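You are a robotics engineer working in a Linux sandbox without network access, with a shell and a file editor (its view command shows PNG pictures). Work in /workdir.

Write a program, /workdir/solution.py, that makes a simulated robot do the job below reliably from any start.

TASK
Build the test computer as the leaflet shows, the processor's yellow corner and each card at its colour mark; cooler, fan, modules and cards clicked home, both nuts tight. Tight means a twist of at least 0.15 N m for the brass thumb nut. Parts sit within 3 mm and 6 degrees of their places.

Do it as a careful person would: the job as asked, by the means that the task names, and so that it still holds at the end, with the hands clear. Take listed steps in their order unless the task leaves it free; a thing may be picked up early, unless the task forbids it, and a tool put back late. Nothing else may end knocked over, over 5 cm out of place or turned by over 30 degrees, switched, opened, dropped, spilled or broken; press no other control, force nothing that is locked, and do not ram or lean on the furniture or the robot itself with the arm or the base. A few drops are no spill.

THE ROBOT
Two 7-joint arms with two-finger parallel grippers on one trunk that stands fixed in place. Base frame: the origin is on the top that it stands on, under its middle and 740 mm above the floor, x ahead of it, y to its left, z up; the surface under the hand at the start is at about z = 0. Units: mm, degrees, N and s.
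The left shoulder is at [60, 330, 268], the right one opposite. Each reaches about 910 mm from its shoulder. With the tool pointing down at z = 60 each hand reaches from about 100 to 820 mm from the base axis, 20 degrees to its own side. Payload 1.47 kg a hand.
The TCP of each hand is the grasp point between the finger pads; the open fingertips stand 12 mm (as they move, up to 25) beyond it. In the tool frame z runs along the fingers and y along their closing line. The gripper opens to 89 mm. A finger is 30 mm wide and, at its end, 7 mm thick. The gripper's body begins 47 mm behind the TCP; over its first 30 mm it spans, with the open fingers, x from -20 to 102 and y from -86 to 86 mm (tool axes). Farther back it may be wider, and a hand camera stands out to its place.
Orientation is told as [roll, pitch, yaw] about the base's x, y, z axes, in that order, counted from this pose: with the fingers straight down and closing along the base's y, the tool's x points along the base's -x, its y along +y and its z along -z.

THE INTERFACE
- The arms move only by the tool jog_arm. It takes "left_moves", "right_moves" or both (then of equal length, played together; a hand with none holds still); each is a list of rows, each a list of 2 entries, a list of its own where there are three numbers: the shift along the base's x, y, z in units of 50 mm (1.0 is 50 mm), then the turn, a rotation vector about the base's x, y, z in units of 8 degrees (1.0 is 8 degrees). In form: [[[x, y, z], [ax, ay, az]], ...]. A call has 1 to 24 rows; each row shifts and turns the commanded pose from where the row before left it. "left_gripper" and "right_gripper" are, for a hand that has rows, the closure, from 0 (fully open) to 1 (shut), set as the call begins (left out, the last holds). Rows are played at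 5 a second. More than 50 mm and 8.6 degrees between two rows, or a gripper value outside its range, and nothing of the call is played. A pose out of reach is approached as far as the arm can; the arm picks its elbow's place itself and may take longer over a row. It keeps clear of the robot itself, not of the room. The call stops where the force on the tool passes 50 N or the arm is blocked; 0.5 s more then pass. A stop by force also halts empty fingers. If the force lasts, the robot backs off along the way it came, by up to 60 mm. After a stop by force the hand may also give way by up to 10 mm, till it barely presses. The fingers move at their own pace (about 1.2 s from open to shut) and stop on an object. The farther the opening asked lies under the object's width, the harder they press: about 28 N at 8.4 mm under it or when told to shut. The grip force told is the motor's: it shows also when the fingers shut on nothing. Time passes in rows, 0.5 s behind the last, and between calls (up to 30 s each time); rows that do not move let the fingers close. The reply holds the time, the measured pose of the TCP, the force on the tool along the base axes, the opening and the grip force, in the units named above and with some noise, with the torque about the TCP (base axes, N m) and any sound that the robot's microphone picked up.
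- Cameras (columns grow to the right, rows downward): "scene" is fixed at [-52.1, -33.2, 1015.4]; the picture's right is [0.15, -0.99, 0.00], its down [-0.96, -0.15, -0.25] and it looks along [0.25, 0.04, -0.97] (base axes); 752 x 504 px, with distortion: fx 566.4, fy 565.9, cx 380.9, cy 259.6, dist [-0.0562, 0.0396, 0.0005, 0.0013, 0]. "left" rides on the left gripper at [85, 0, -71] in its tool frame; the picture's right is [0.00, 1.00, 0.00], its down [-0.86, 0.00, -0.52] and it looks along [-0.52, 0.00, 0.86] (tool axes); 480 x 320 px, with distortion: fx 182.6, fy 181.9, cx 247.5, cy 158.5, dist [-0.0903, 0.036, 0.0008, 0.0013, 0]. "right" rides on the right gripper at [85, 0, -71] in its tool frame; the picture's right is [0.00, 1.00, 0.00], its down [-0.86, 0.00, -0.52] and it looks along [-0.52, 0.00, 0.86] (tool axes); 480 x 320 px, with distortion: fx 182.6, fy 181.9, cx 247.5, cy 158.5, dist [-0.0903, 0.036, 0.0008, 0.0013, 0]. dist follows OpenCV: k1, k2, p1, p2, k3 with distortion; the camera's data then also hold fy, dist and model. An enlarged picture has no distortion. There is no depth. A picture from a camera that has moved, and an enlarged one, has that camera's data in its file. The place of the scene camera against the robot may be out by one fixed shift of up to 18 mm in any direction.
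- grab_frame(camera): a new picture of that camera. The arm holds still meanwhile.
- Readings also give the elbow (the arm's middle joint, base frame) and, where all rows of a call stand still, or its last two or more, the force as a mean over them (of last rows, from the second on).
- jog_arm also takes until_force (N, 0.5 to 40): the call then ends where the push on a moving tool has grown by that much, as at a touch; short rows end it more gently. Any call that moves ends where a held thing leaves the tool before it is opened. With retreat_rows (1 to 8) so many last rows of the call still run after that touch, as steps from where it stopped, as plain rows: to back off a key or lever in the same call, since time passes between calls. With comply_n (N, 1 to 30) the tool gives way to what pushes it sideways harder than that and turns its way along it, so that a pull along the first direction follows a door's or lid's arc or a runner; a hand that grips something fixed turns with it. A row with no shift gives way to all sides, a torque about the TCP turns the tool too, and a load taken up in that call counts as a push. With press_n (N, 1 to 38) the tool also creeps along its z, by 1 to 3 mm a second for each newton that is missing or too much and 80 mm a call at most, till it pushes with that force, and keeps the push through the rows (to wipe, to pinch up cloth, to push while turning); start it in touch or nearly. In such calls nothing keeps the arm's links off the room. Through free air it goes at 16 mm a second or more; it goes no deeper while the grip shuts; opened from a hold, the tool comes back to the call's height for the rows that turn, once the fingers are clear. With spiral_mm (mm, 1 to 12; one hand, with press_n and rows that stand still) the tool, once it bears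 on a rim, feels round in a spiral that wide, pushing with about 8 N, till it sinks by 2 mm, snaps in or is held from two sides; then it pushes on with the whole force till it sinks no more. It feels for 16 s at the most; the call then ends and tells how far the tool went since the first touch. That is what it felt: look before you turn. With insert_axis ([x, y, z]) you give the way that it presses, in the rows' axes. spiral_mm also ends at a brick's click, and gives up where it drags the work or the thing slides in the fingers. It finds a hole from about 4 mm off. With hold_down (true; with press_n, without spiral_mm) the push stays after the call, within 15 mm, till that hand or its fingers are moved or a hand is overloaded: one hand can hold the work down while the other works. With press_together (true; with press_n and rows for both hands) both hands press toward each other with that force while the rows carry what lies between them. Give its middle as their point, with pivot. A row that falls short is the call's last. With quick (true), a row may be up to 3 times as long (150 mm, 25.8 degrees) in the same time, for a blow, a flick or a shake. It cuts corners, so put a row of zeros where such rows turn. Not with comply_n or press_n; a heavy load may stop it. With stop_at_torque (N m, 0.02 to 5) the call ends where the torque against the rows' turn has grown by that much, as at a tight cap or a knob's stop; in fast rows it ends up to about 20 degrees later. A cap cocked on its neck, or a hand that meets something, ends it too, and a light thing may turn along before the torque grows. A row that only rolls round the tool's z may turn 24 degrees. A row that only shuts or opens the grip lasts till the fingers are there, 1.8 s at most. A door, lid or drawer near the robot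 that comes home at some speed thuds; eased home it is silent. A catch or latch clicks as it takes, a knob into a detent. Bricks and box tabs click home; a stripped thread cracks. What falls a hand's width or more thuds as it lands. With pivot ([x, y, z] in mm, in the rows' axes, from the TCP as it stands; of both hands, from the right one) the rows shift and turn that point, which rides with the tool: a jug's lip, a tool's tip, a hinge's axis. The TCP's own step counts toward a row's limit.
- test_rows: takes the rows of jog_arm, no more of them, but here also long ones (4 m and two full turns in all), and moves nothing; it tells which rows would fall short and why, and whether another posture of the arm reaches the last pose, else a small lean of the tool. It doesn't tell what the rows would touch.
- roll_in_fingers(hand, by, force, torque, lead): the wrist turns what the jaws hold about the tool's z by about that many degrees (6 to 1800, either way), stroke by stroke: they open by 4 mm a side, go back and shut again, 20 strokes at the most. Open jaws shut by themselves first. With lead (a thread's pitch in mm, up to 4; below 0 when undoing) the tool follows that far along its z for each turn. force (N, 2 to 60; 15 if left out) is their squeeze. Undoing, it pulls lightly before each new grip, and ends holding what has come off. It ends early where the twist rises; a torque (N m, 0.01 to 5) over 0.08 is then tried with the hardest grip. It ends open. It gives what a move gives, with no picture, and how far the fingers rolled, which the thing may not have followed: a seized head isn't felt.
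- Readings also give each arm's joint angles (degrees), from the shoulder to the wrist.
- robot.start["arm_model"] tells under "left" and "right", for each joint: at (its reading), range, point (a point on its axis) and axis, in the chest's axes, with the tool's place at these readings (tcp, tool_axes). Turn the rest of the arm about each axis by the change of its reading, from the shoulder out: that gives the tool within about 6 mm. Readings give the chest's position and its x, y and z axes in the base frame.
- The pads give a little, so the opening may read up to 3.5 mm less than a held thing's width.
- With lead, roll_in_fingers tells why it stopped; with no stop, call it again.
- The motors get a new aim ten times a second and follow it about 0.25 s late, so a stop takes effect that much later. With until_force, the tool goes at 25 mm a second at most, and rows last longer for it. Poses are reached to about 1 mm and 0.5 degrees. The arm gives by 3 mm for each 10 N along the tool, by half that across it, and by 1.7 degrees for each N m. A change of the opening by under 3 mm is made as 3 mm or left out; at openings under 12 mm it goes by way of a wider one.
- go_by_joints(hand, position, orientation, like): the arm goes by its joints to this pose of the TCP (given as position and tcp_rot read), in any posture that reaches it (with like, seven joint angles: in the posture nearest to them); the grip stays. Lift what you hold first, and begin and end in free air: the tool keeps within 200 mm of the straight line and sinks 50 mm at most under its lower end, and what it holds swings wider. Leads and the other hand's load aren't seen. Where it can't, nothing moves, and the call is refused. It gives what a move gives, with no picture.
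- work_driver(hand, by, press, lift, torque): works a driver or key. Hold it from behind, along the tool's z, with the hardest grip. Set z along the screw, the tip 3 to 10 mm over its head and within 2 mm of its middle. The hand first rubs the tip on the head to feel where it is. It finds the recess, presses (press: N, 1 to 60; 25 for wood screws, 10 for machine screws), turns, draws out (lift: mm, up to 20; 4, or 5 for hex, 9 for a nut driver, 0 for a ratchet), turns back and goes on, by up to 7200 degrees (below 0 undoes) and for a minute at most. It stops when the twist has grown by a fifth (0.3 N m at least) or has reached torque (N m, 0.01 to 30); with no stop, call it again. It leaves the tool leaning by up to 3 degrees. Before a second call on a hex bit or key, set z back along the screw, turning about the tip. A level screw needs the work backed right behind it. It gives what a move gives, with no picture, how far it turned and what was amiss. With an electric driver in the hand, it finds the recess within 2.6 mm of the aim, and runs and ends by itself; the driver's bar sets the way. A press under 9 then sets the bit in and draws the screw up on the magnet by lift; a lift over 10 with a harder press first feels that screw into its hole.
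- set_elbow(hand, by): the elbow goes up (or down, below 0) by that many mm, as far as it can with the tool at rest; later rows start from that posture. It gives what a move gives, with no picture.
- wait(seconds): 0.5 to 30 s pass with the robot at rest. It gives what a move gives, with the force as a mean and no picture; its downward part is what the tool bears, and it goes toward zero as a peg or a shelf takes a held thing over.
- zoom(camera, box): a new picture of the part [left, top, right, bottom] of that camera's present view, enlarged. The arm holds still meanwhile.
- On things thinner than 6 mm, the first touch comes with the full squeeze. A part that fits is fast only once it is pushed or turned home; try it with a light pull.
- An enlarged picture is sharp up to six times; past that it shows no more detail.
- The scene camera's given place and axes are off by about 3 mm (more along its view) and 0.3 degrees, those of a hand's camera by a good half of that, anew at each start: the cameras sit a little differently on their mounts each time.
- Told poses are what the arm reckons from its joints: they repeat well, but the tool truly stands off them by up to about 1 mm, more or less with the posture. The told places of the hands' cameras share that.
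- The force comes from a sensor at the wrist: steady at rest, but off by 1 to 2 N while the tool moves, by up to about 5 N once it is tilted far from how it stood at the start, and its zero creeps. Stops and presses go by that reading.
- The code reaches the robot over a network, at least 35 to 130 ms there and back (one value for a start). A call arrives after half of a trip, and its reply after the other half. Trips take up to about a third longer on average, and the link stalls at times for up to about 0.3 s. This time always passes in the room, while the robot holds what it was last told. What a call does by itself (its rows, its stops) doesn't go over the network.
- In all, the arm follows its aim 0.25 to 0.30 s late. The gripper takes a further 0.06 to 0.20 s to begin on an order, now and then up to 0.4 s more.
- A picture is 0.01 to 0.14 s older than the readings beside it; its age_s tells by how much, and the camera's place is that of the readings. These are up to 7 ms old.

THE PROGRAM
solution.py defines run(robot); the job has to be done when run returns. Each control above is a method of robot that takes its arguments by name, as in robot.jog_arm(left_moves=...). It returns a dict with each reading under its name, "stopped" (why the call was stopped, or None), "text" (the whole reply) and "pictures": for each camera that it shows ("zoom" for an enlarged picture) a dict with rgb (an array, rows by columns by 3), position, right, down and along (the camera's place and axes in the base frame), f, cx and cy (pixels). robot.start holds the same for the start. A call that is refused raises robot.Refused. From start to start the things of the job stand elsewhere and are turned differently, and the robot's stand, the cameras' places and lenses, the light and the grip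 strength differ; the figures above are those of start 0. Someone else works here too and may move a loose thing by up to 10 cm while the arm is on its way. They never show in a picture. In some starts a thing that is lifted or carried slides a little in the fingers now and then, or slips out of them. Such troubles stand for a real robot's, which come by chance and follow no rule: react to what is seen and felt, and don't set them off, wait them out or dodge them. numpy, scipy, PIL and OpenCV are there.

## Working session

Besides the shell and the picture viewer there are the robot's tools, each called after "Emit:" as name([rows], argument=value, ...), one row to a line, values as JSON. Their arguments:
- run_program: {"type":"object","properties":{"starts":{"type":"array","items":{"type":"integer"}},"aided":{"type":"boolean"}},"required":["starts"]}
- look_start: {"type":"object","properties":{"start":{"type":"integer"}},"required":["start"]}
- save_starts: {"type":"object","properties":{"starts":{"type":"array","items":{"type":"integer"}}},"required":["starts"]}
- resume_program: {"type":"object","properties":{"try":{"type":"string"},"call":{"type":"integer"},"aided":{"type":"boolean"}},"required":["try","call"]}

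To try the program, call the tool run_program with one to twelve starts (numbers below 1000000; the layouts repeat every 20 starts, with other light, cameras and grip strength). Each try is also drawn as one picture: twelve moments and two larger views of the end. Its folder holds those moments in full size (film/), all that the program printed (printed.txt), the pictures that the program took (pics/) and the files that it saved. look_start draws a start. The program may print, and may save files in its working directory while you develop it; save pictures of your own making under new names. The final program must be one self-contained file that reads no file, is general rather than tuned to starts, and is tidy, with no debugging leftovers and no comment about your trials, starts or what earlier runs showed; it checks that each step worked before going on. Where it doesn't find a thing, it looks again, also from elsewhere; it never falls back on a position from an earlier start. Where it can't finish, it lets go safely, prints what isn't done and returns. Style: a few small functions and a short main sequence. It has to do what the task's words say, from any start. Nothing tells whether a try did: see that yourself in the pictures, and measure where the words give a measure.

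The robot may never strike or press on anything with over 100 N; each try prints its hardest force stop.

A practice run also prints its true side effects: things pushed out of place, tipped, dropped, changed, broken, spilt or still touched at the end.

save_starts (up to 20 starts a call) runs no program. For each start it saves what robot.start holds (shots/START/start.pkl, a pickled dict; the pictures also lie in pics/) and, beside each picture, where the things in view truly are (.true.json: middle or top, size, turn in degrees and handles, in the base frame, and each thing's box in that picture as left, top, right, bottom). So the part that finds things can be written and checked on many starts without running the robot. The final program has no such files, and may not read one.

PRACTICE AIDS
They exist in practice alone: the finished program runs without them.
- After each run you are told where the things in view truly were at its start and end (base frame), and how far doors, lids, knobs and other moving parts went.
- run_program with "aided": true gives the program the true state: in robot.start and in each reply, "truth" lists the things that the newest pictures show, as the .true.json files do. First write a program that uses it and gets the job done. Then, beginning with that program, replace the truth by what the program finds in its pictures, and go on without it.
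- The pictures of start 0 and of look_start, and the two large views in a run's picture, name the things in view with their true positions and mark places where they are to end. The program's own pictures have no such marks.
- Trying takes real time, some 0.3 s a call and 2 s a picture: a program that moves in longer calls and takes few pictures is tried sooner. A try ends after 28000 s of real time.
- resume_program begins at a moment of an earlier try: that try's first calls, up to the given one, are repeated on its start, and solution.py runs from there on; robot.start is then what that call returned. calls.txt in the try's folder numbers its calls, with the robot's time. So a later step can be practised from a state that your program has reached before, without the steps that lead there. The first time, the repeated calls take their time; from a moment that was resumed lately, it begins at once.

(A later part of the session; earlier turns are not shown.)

```bash
cd /workdir && ls src dev && wc -l src/*.py
```

```text
dev:
all14.pkl
all14b.pkl
armviz.py
armviz2.py
armviz3.py
armviz4.py
b2.py
b3.py
b4.py
b5.py
b6.py
ba.py
bench.pkl
bench.py
build.py
ch14.pkl
chip14.pkl
d1.py
d2.py
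d3.py
d4.py
d5.py
d6.py
dims.py
dv.py
ed.py
exp1.py
exp2.py
exp3.py
exp4.py
f1.py
g0.py
g1.py
g2.py
g3.py
g4.py
kin.py
l.sh
log.py
m1.py
m10.py
m11.py
m2.py
m3.py
m4.py
m5.py
m6.py
m7.py
m8.py
m9.py
meas.py
mkbench.py
old_h_skills.txt
pq.sh
pr.sh
pt.sh
q1.py
q2.py
q3.py
q4.py
q5.py
q6.py
q7.py
ring.py
s1.py
s2.py
show.py
sum.py
survey14.pkl
survey14b.pkl
sv.py
t1.py
t2.py
t3.py
t4.py
t5.py
t6.py
t7.py
truthroom.py
x1.py
x2.py
x3.py
x4.py
x5.py
x6.py
x7.py
y1.py
y2.py
y3.py
z1.py

src:
a_geometry.py
b_shapes.py
c_arm.py
d_vision.py
e_motion.py
f_room.py
g_finding.py
h_taking.py
i_fitting.py
j_main.py
  109 src/a_geometry.py
  157 src/b_shapes.py
  132 src/c_arm.py
  220 src/d_vision.py
  224 src/e_motion.py
  140 src/f_room.py
  277 src/g_finding.py
  132 src/h_taking.py
  175 src/i_fitting.py
   64 src/j_main.py
 1630 total
```

```bash
cd /workdir && cat src/a_*.py src/b_*.py src/c_*.py
```

```text
"""Builds the test computer in the leaflet's order. Lengths are in mm, angles in degrees."""
import itertools
from collections import namedtuple
from dataclasses import dataclass
from operator import itemgetter

import cv2
import numpy as np
from scipy.linalg import eigh
from scipy.ndimage import gaussian_filter, gaussian_filter1d
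from scipy.spatial.transform import Rotation


class Trouble(Exception):
    """A step did not work."""


# ---------------------------------------------------------------- geometry

def frame(place=(0, 0, 0), turn=(0, 0, 0)):
    """A 4x4 pose from a position and a rotation vector."""
    pose = np.eye(4)
    pose[:3, :3] = Rotation.from_rotvec(np.array(turn, float), degrees=True).as_matrix()
    pose[:3, 3] = place
    return pose


def upright(x, y, z, yaw=0):
    return frame((x, y, z), (0, 0, yaw))


def raised(pose, height):
    return frame((0, 0, height)) @ pose


def backed(tool, distance):
    """The tool drawn back, as nearly upward as the plane of its pads allows."""
    return frame(distance * unit(UP - tool[2, 1] * tool[:3, 1])) @ tool


def apply(pose, points):
    return np.asarray(points, float) @ pose[:3, :3].T + pose[:3, 3]


def turn_between(start, end):
    return Rotation.from_matrix(end[:3, :3] @ start[:3, :3].T).as_rotvec(degrees=True)


def yaw_of(pose):
    return np.degrees(np.arctan2(pose[1, 0], pose[0, 0]))


def tilt_of(pose):
    return np.degrees(np.arccos(np.clip(pose[2, 2], -1, 1)))


def unit(vectors):
    return vectors / np.maximum(np.linalg.norm(vectors, axis=-1, keepdims=True), 1e-9)


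def box(x, y, z):
    """A box from its three spans, as a row of middle and half sizes."""
    spans = np.array([x, y, z], float)
    return np.r_[spans.mean(1), np.abs(spans[:, 1] - spans[:, 0]) / 2]


def skin(boxes, step):
    """Points spread over the faces of boxes."""
    points = []
    for row in boxes:
        axes = [np.linspace(-1, 1, int(np.ceil(2 * half / step)) + 1) for half in row[3:]]
        grid = np.stack(np.meshgrid(*axes), -1).reshape(-1, 3)
        points.append(row[:3] + row[3:] * grid[np.abs(grid).max(1) == 1])
    return np.concatenate(points)


def distance_to(solids, points):
    """Signed distance from each point to the nearest of solids, a list of (pose, boxes)."""
    nearest = np.full(points.shape[:-1], 1e3)
    for pose, boxes in solids:
        out = np.abs(apply(inv(pose), points)[..., None, :] - boxes[:, :3]) - boxes[:, 3:]
        distance = np.linalg.norm(np.maximum(out, 0), axis=-1) + np.minimum(out.max(-1), 0)
        nearest = np.minimum(nearest, distance.min(-1))
    return nearest


def near(solids, point, reach):
    """Those boxes of the solids that come within reach of the point."""
    kept = [(pose, boxes[(np.abs(apply(inv(pose), point) - boxes[:, :3]) - boxes[:, 3:]).max(1) < reach])
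            for pose, boxes in solids]
    return [solid for solid in kept if len(solid[1])]


def hidden_by(solids, eye, points):
    """Which points the solids hide from an eye."""
    hidden = np.zeros(len(points), bool)
    for pose, boxes in solids:
        origin = apply(inv(pose), eye) - boxes[:, :3]
        ray = (points - eye) @ pose[:3, :3]
        ray = np.where(np.abs(ray) < 1e-9, 1e-9, ray)[:, None]
        half = np.maximum(boxes[:, 3:] - 0.3, 0.05)
        ends = np.stack([(-half - origin) / ray, (half - origin) / ray])
        enter, leave = ends.min(0).max(-1), ends.max(0).min(-1)
        hidden |= ((enter < leave) & (enter < 1) & (enter > 0)).any(1)
    return hidden


inv, by_worth = np.linalg.inv, itemgetter(0)
UP, DOWN = np.array([0., 0, 1]), frame(turn=(0, 180, 0))    # a direction, and the tool's pose as it points down


# ---------------------------------------------------------------- shapes

NO_FACE = np.zeros(3)


def edge(start, end, faces=(UP, NO_FACE), sign=0, pitch=3):
    """Samples of an edge: point, direction, the faces to its left and right, and +1 if the left one is brighter.

    An edge counts where just one of its two faces is turned to the camera, so one with a single face is a marking.
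    """
    start, end = np.array(start, float), np.array(end, float)
    count = max(round(np.linalg.norm(end - start) / pitch), 2)
    return np.array([[*point, *unit(end - start), *faces[0], *faces[1], sign]
                     for point in np.linspace(start, end, count + 2)[1:-1]])


def rectangle(x, y, half_x, half_y):
    return np.array([(-1, -1), (1, -1), (1, 1), (-1, 1)]) * (half_x, half_y) + (x, y)


def circle(x, y, radius, sides=12):
    angles = np.arange(sides) * 2 * np.pi / sides
    return np.c_[np.cos(angles), np.sin(angles)] * radius * (1 + 4.4 / sides ** 2) + (x, y)


def marking(corners, z, sign, pitch=3):
    """The border of a flat patch that is brighter (+1) or darker (-1) than what is round it."""
    return np.concatenate([edge((*a, z), (*b, z), sign=sign, pitch=pitch)
                           for a, b in zip(corners, np.roll(corners, -1, 0))])


def brows(corners, z, pitch=3):
    """The edges where the top of an upright prism meets its visible, darker sides."""
    return np.concatenate([edge((*a, z), (*b, z), (np.cross(unit(np.r_[b - a, 0]), UP), NO_FACE), 1, pitch)
                           for a, b in zip(corners, np.roll(corners, -1, 0))])


def outline(corners, low, high, sign=0, pitch=3, foot=True, top=True):
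    """The silhouette of an upright prism: that of its top, and that of its sides and foot."""
    following = np.roll(corners, -1, 0)
    sides = np.cross(unit(np.c_[following - corners, np.zeros(len(corners))]), UP)
    edges = []
    for k, (a, b) in enumerate(zip(corners, following)):
        if top:
            edges.append(edge((*a, high), (*b, high), (UP, sides[k]), sign, pitch))
        if foot:
            edges.append(edge((*a, low), (*b, low), (sides[k], -UP), sign, pitch))
            edges.append(edge((*a, low), (*a, high), (sides[k - 1], sides[k]), sign, pitch))
    return np.concatenate(edges)


def turned(edges, pose):
    return np.c_[apply(pose, edges[:, :3]), (edges[:, 3:12].reshape(-1, 3) @ pose[:3, :3].T).reshape(-1, 9), edges[:, 12]]


def underside(corners, z, sign=0):
    """A marking that shows from below."""
    return turned(marking(corners * (1, -1), -z, sign), frame(turn=(180, 0, 0)))


def block(x, y, half_x, half_y, low, high):
    return box((x - half_x, x + half_x), (y - half_y, y + half_y), (low, high))


class Shape:
    def __init__(self, boxes, edges):
        self.boxes, self.edges = np.array(boxes), np.concatenate(edges)
        self.skin = skin(self.boxes, 8)
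        self.hull = np.r_[self.skin, self.edges[:, :3]]
        self.middle = (self.skin.min(0) + self.skin.max(0)) / 2
        self.radius = np.linalg.norm(self.skin - self.middle, axis=1).max()
        self.span = max(self.radius, 33)    # a closer picture shows more than the shape knows of


SOCKET, REGULATOR_SLOT = (55.8, 25.25), (121.95, 25.25)
MEMORY_SLOTS = (69.85, -61.9), (69.85, -85.95)
CARD_SLOTS = (-95.4, 15.25), (-54.72, 15.25), (-14.05, 15.25)
CARD_SEATS = [(x, 20.75, 90.5) for x, _ in CARD_SLOTS]
POSTS = (20.3, 25.25), (91.3, 25.25)
STUDS = (-120.6, 90.7), (23.5, 90.7)
MARKS = [rectangle(x, -39.85, 11.15, 8.13) for x, _ in CARD_SLOTS]

CHASSIS = Shape(
    [block(0, 0, 142, 105, 0, 8), block(0, -10, 138, 90, 8, 15), block(*SOCKET, 22.9, 22.9, 15, 24),
     block(*REGULATOR_SLOT, 4.3, 33.7, 15, 24.2), block(-48.5, 91.2, 79.4, 6.9, 90, 96.7)]
    + [block(*slot, 55.75, 4.2, 15, 23.1) for slot in MEMORY_SLOTS]
    + [block(x, 15.25, 4.65, 44, 15, 29) for x in np.linspace(-95.4, -14.05, 5)]
    + [block(*post, 5.5, 5.5, 15, 28.2) for post in POSTS]
    + [block(*stud, half, half, 8, top) for stud in STUDS for half, top in ((7, 98.5), (2.2, 118))],
    [marking(mark, 14.92, 1, 4) for mark in MARKS]
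    + [marking(rectangle(-45.3, -91.8, 22.1, 3.6), 14.92, 1, 5),
       marking(np.array([(19.8, -10.7), (36.2, -10.7), (19.8, 5.7)]), 14.92, 1),
       marking(rectangle(*SOCKET, 18.05, 18.05), 24, -1, 4),
       outline(rectangle(-92.5, -69.9, 13.45, 13.45), 15, 16.3, 0, 6, False),
       outline(rectangle(0, -10, 138, 90), 8, 15, 0, 12, False), outline(rectangle(0, 0, 142, 105), 0, 7.7, 0, 12),
       outline(rectangle(*REGULATOR_SLOT, 4.3, 33.7), 15, 24.25, 0, 4, False),
       outline(rectangle(-48.5, 91.2, 79.4, 6.9), 90, 96.7, 0, 6, False)]
    + [outline(rectangle(*slot, 55.75, 4.17), 15, 23.1, 0, 5, False) for slot in MEMORY_SLOTS]
    + [outline(rectangle(*slot, 4.65, 44.05), 15, 29, 1, 5, False) for slot in CARD_SLOTS])
STUD = Shape([block(0, 0, 2, 2, -20, 0)],
             [outline(circle(0, 0, 2.95), -11, -2, 0, 1.5, top=False), marking(circle(0, 0, 2, 10), 0, 0)])


def tray(depth, rests):
    """A holder with its back wall and its rests, each given by middle, half sizes and height."""
    rests = [(0, depth - 2.7, 95, 1.7, 28)] + rests
    return Shape([block(0, 0, 95, depth, 0, 10)] + [block(*rest[:4], 10, rest[4]) for rest in rests],
                 [outline(rectangle(0, 0, 95, depth), 0, 10, 0, 6), outline(rectangle(*rests[0][:4]), 10, 28, 0, 8, False)]
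                 + [brows(rectangle(*rest[:4]), rest[4], 5) for rest in rests])


CHIP_HOLDER = tray(110, [(-60, -10, 17, 17, 20), (-45, 62, 22, 22, 21), (12, -10, 15, 15, 14), (70, 58, 3.9, 34, 17.5),
                         (-35, -66, 55.5, 3.9, 16), (-35, -98, 55.5, 3.9, 16)])
CARD_HOLDER = tray(100, [(x, -14, 4.8, 44.4, 21.6) for x in (-75, -30, 15)] + [(70, y, 13, 4, 19) for y in (-48, 42)])

PROCESSOR = Shape(
    [block(0, 0, 22.5, 22.5, 0, 2.6), block(0, 0, 13.7, 13.7, 2.6, 4.6)],
    [outline(np.array([(-22.5, -15.6), (-15.6, -22.5), (22.5, -22.5), (22.5, 22.5), (-22.5, 22.5)]), 0, 2.6, 0, 3, False),
     underside(rectangle(0, 0, 22.5, 22.5), 0),
     marking(rectangle(0, 0, 13.7, 13.7), 4.6, 1, 2.5), edge((-6.4, -22.5, 2.6), (-22.5, -6.4, 2.6), sign=1, pitch=1.5)])
COOLER = Shape(
    [block(0, 0, 25.8, 26, 0, 5), block(0, 0, 40.5, 5.75, 0, 3.4)] + [block(x, 0, 0.78, 26, 5, 30) for x in range(-25, 26, 5)]
    + [block(x, 0, 2.4, 2.4, -9, 7.6) for x in (-35.5, 35.5)]
    + [block(*pin, 1, 1, 30, 37) for pin in rectangle(0, 0, 20, 20)],
    [edge((x + 0.78 * k, -26 * k, 30), (x + 0.78 * k, 26 * k, 30), sign=1, pitch=12)
     for x in range(-25, 26, 5) for k in (-1, 1)]
    + [outline(rectangle(0, 0, 25.8, 26), 0, 30, 0, 4), outline(rectangle(0, 0, 40.5, 5.75), 0, 3.4, 0, 2)]
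    + [outline(circle(x, 0, 3.5, 8), 3.4, 7.6, 0, 3, False) for x in (-35.5, 35.5)])
FAN = Shape(
    [block(0, 0, 25, 25, 0, 12)],
    [outline(np.array([(-22, -25), (22, -25), (25, -22), (25, 22), (22, 25), (-22, 25), (-25, 22), (-25, -22)]),
             0, 12, -1), marking(circle(0, 0, 9.55, 20), 12.2, 1)])


def board(half, height, tongue, foot, boxes, edges=()):
    """A circuit board that runs along y and hangs from its top edge, with a tongue between two y."""
    first, last = tongue
    corners = np.array([(half, 0), (-half, 0), (-half, -height), (first, -height), (first, -foot), (last, -foot),
                        (last, -height), (half, -height)])
    return Shape([block(0, 0, 0.8, half, -height, 0), box((-0.8, 0.8), tongue, (-foot, -height)), *boxes],
                 [turned(outline(corners, -0.8, 0.8, 0, 2), frame(turn=np.full(3, 120 / 3 ** 0.5))), *edges])


REGULATOR = board(33, 37, (-30, 30), 42, [block(-4.5, 0, 4, 30, -34, -17)])
MEMORY = board(54, 26, (-52, 52), 31, [block(0, 0, 1.8, 50, -24, -12)])
CARD = board(60, 62, (-45.5, 34.5), 70,
             [block(5, 0, 4, 58, -60, -20), block(6.7, 60.7, 9, 0.5, -62, 6.5), block(6.7, 66.3, 9, 6, 5.5, 6.5)],
             [marking(rectangle(6.7, 66.3, 9, 6), 6.5, 0, 2)])
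BAR = Shape(
    [block(0, 0, 81, 7, 0, 8)],
    [outline(rectangle(0, 0, 81, 7), 0, 8, 0, 4)] + [marking(circle(x, 0, 3.75, 10), 8, 0) for x in (-72, 72)])
NUT = Shape(
    [block(0, 0, 10.4, 6, 5, 15), block(0, 0, 6, 10.4, 5, 15), block(0, 0, 4, 4, 0, 5)],
    [outline(circle(0, 0, 11.7, 24), 5.6, 14.6), outline(circle(0, 0, 6, 12), 0, 5.6, top=False),
     marking(circle(0, 0, 3.25), 15, -1), underside(circle(0, 0, 3.25), 0, -1)])


# ---------------------------------------------------------------- the robot's shape and reach

def fingertip(gap):
    """How far the fingertips stand beyond the TCP at this opening."""
    return np.sqrt(55 ** 2 - (gap / 2 - 9) ** 2) - 29.8


def hand_boxes(gap):
    tip, boxes = fingertip(gap), []
    for side in (-1, 1):
        for half_x, inner, outer, low, high in ((16, 0, 7, 0, 41), (9, 7, 14, 9, 50), (16, 0, 22, 41, 72),
                                                (7, 22, 36, 52, 85), (7, 36, 50, 61, 95)):
            boxes.append(box((-half_x, half_x), side * (gap / 2 + np.array([inner, outer])), (tip - low, tip - high)))
    return np.array(boxes + [box((-27, 27), (-52, 52), (-47, -150)), box((-52, -27), (-18, 18), (-78, -130)),
                             box((70, 106), (-14, 14), (-62, -100)), box((27, 70), (-7, 7), (-90, -125))])


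def finger_edges(side, gap=88.8):
    """The silhouette of an open finger as the hand's own camera sees it."""
    pad, tip = side * gap / 2, fingertip(gap)
    lines = (((16, pad + 7.4 * side, tip - 4), (16, pad + 7.4 * side, tip - 17)),
             ((15, pad + 3 * side, tip - 1), (15, pad + 6 * side, tip - 1)),
             ((-10, pad, tip - 1.6), (10, pad, tip - 1.6)), ((-14, pad, tip - 22), (-14, pad, tip - 6)))
    return np.concatenate([edge(*line, ((1, 0, 0), NO_FACE), side, 1) for line in lines])


FINGERS = Shape([block(0, 0, 1, 1, -1, 1)], [finger_edges(-1), finger_edges(1)])
# The back of a finger that holds a board, as it is seen from the tool's +y or -y.
FINGER_BACKS = Shape([block(0, 0, 1, 1, -1, 1)], [
    edge((x0, 7.8 * side, z0), (x1, 7.8 * side, z1), ((0, side, 0), NO_FACE), 0, 1) for side in (-1, 1)
    for x0, z0, x1, z1 in ((-16, -12, -16, 21), (-12, 25.3, 12, 25.3), (16, 21, 16, -12))])


def rod(link, start, end, radius, count=2):
    return [(link, *point, radius) for point in np.linspace(start, end, count)]


# Balls (link, x, y, z, radius) that fill the right arm as it points straight up; the left is its mirror image.
ARM_BALLS = np.array(
    rod(0, (0, 0, 40), (0, 0, 200), 50, 4) + rod(0, (0, -5, 268), (0, 20, 268), 52)
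    + rod(1, (0, 80, 268), (0, 70, 370), 55) + rod(1, (0, 30, 410), (0, 0, 470), 50)
    + rod(2, (10, 0, 510), (52, 0, 561), 50) + rod(3, (52, -70, 561), (-15, -70, 575), 56)
    + rod(3, (-25, -45, 640), (-25, 0, 730), 52, 3) + rod(4, (-25, 20, 810), (-25, 55, 900), 42)
    + rod(5, (-25, 0, 903), (-101, 0, 903), 46) + rod(5, (-101, 0, 950), (-101, 0, 1000), 44)
    + rod(6, (-101, -22, 1060), (-101, 22, 1060), 40) + rod(6, (-189, 0, 1069), (-150, 0, 1042), 22)
    + rod(6, (-101, -45, 1105), (-101, 45, 1105), 28, 3) + rod(6, (-101, -15, 1155), (-101, 15, 1155), 22))
POLE_BALLS = np.array(rod(0, (2, 0, 120), (-70, 0, 450), 20, 12) + rod(0, (-70, 0, 480), (-120, 0, 900), 45, 8))
STAND = (np.eye(4), np.array([box((-112, 75), (-27, 27), (82, 106)), block(0, 0, 42, 42, 0, 82),
                              block(0, 0, 62, 35, 0, 10)]))
COLUMNS = [(upright(60, y, 0, yaw), np.array([block(0, 0, 60, 25, 0, 12), block(0, 0, 48, 20, 0, 300)]))
           for y in (-330, 330) for yaw in (0, 45, 90, 135)]
WALL_Y = -505


def ball_gaps(first, first_radii, second, second_radii):
    apart = np.linalg.norm(first[..., :, None, :] - second[..., None, :, :], axis=-1)
    return (apart - first_radii[:, None] - second_radii).min((-1, -2))


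class Chain:
    """The kinematics of one arm, for many postures at once."""

    def __init__(self, start, side):
        model = start['arm_model'][side]
        self.mirror = 1 if side == 'right' else -1
        self.rest, self.limits = np.array(model['at']), np.array(model['range'])
        self.axes = unit(np.array(model['axis']))
        self.points = np.array(model['point']) + start['chest position']
        self.tcp = frame(np.array(model['tcp']) + start['chest position'])
        self.tcp[:3, :3] = np.array(model['tool_axes']).T
        self.owner, self.radii = ARM_BALLS[:, 0].astype(int), ARM_BALLS[:, 4]
        straight = ARM_BALLS[:, 1:4] * (1, self.mirror, 1) + (*self.points[0, :2], 0)
        back = inv(self.links(np.zeros((1, 7)))[0])
        self.centres = np.array([(*apply(back[link], point), 1) for link, point in zip(self.owner, straight)])

    def links(self, joints):
        turns = (joints - self.rest)[..., None] * self.axes
        spins = Rotation.from_rotvec(turns.reshape(-1, 3), degrees=True).as_matrix().reshape(-1, 7, 3, 3)
        links = np.tile(np.eye(4), (len(joints), 7, 1, 1))
        links[..., :3, :3] = spins
        links[..., :3, 3] = self.points - np.einsum('nkij,kj->nki', spins, self.points)
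        for k in range(1, 7):
            links[:, k] = links[:, k - 1] @ links[:, k]
        return links

    def tools(self, joints):
        return self.links(joints)[:, 6] @ self.tcp

    def balls(self, joints):
        return np.einsum('nkij,kj->nki', self.links(joints)[:, self.owner, :3], self.centres)

    def solve(self, goal, joints, rounds=30):
        """Takes each posture the shortest way to the goal; tells which got there."""
        joints = joints.copy()
        for _ in range(rounds):
            links = self.links(joints)
            tools = links[:, 6] @ self.tcp
            turn = Rotation.from_matrix(goal[:3, :3] @ tools[:, :3, :3].transpose(0, 2, 1)).as_rotvec()
            error = np.c_[(goal[:3, 3] - tools[:, :3, 3]) / 300, turn]
            axes = np.einsum('nkij,kj->nki', links[..., :3, :3], self.axes)
            points = np.einsum('nkij,kj->nki', links[..., :3, :3], self.points) + links[..., :3, 3]
            slopes = np.concatenate([np.cross(axes, tools[:, None, :3, 3] - points) / 300, axes], -1)
            square = slopes.transpose(0, 2, 1) @ slopes + 3e-4 * np.eye(6)
            step = np.degrees(slopes @ np.linalg.solve(square, error[..., None]))[..., 0]
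            joints += step * 25 / np.maximum(np.abs(step).max(1, keepdims=True), 25)
        return joints, np.abs(error).max(1) < 2e-3

    def postures(self, goal):
        """Elbow-up postures at the goal."""
        out = goal[:2, 3] - self.points[0, :2]
        bearing = np.degrees(np.arctan2(out[1], out[0]))
        seeds = []
        for swivel, lean in itertools.product(range(-75, 76, 15), (-30, 20)):
            spin = self.mirror * (bearing - yaw_of(goal @ DOWN))
            seeds.append([self.mirror * bearing - swivel, lean, swivel, 120, 0, 65, spin % 360 - 180])
        joints, reached = self.solve(goal, np.array(seeds, float))
        joints[:, 4::2] = (joints[:, 4::2] + 180) % 360 - 180
        return joints[reached & (np.abs(joints[:, 2]) < 100) & (joints[:, 5] > 15)]

    def slack(self, joints):
        """Degrees left before any joint's end."""
        return np.minimum(joints - self.limits[:, 0], self.limits[:, 1] - joints).min(1)

    def own_clearance(self, balls):
        """How far the arm keeps from itself and from the camera's pole."""
        low, high, hand = self.owner <= 1, self.owner >= 4, self.owner == 6
        middle = (self.owner == 2) | (self.owner == 3)
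        return np.min([ball_gaps(balls[:, high], self.radii[high], balls[:, low], self.radii[low]),
                       ball_gaps(balls[:, hand], self.radii[hand], balls[:, middle], self.radii[middle]),
                       ball_gaps(balls, self.radii, POLE_BALLS[:, 1:4], POLE_BALLS[:, 4])], 0)
```

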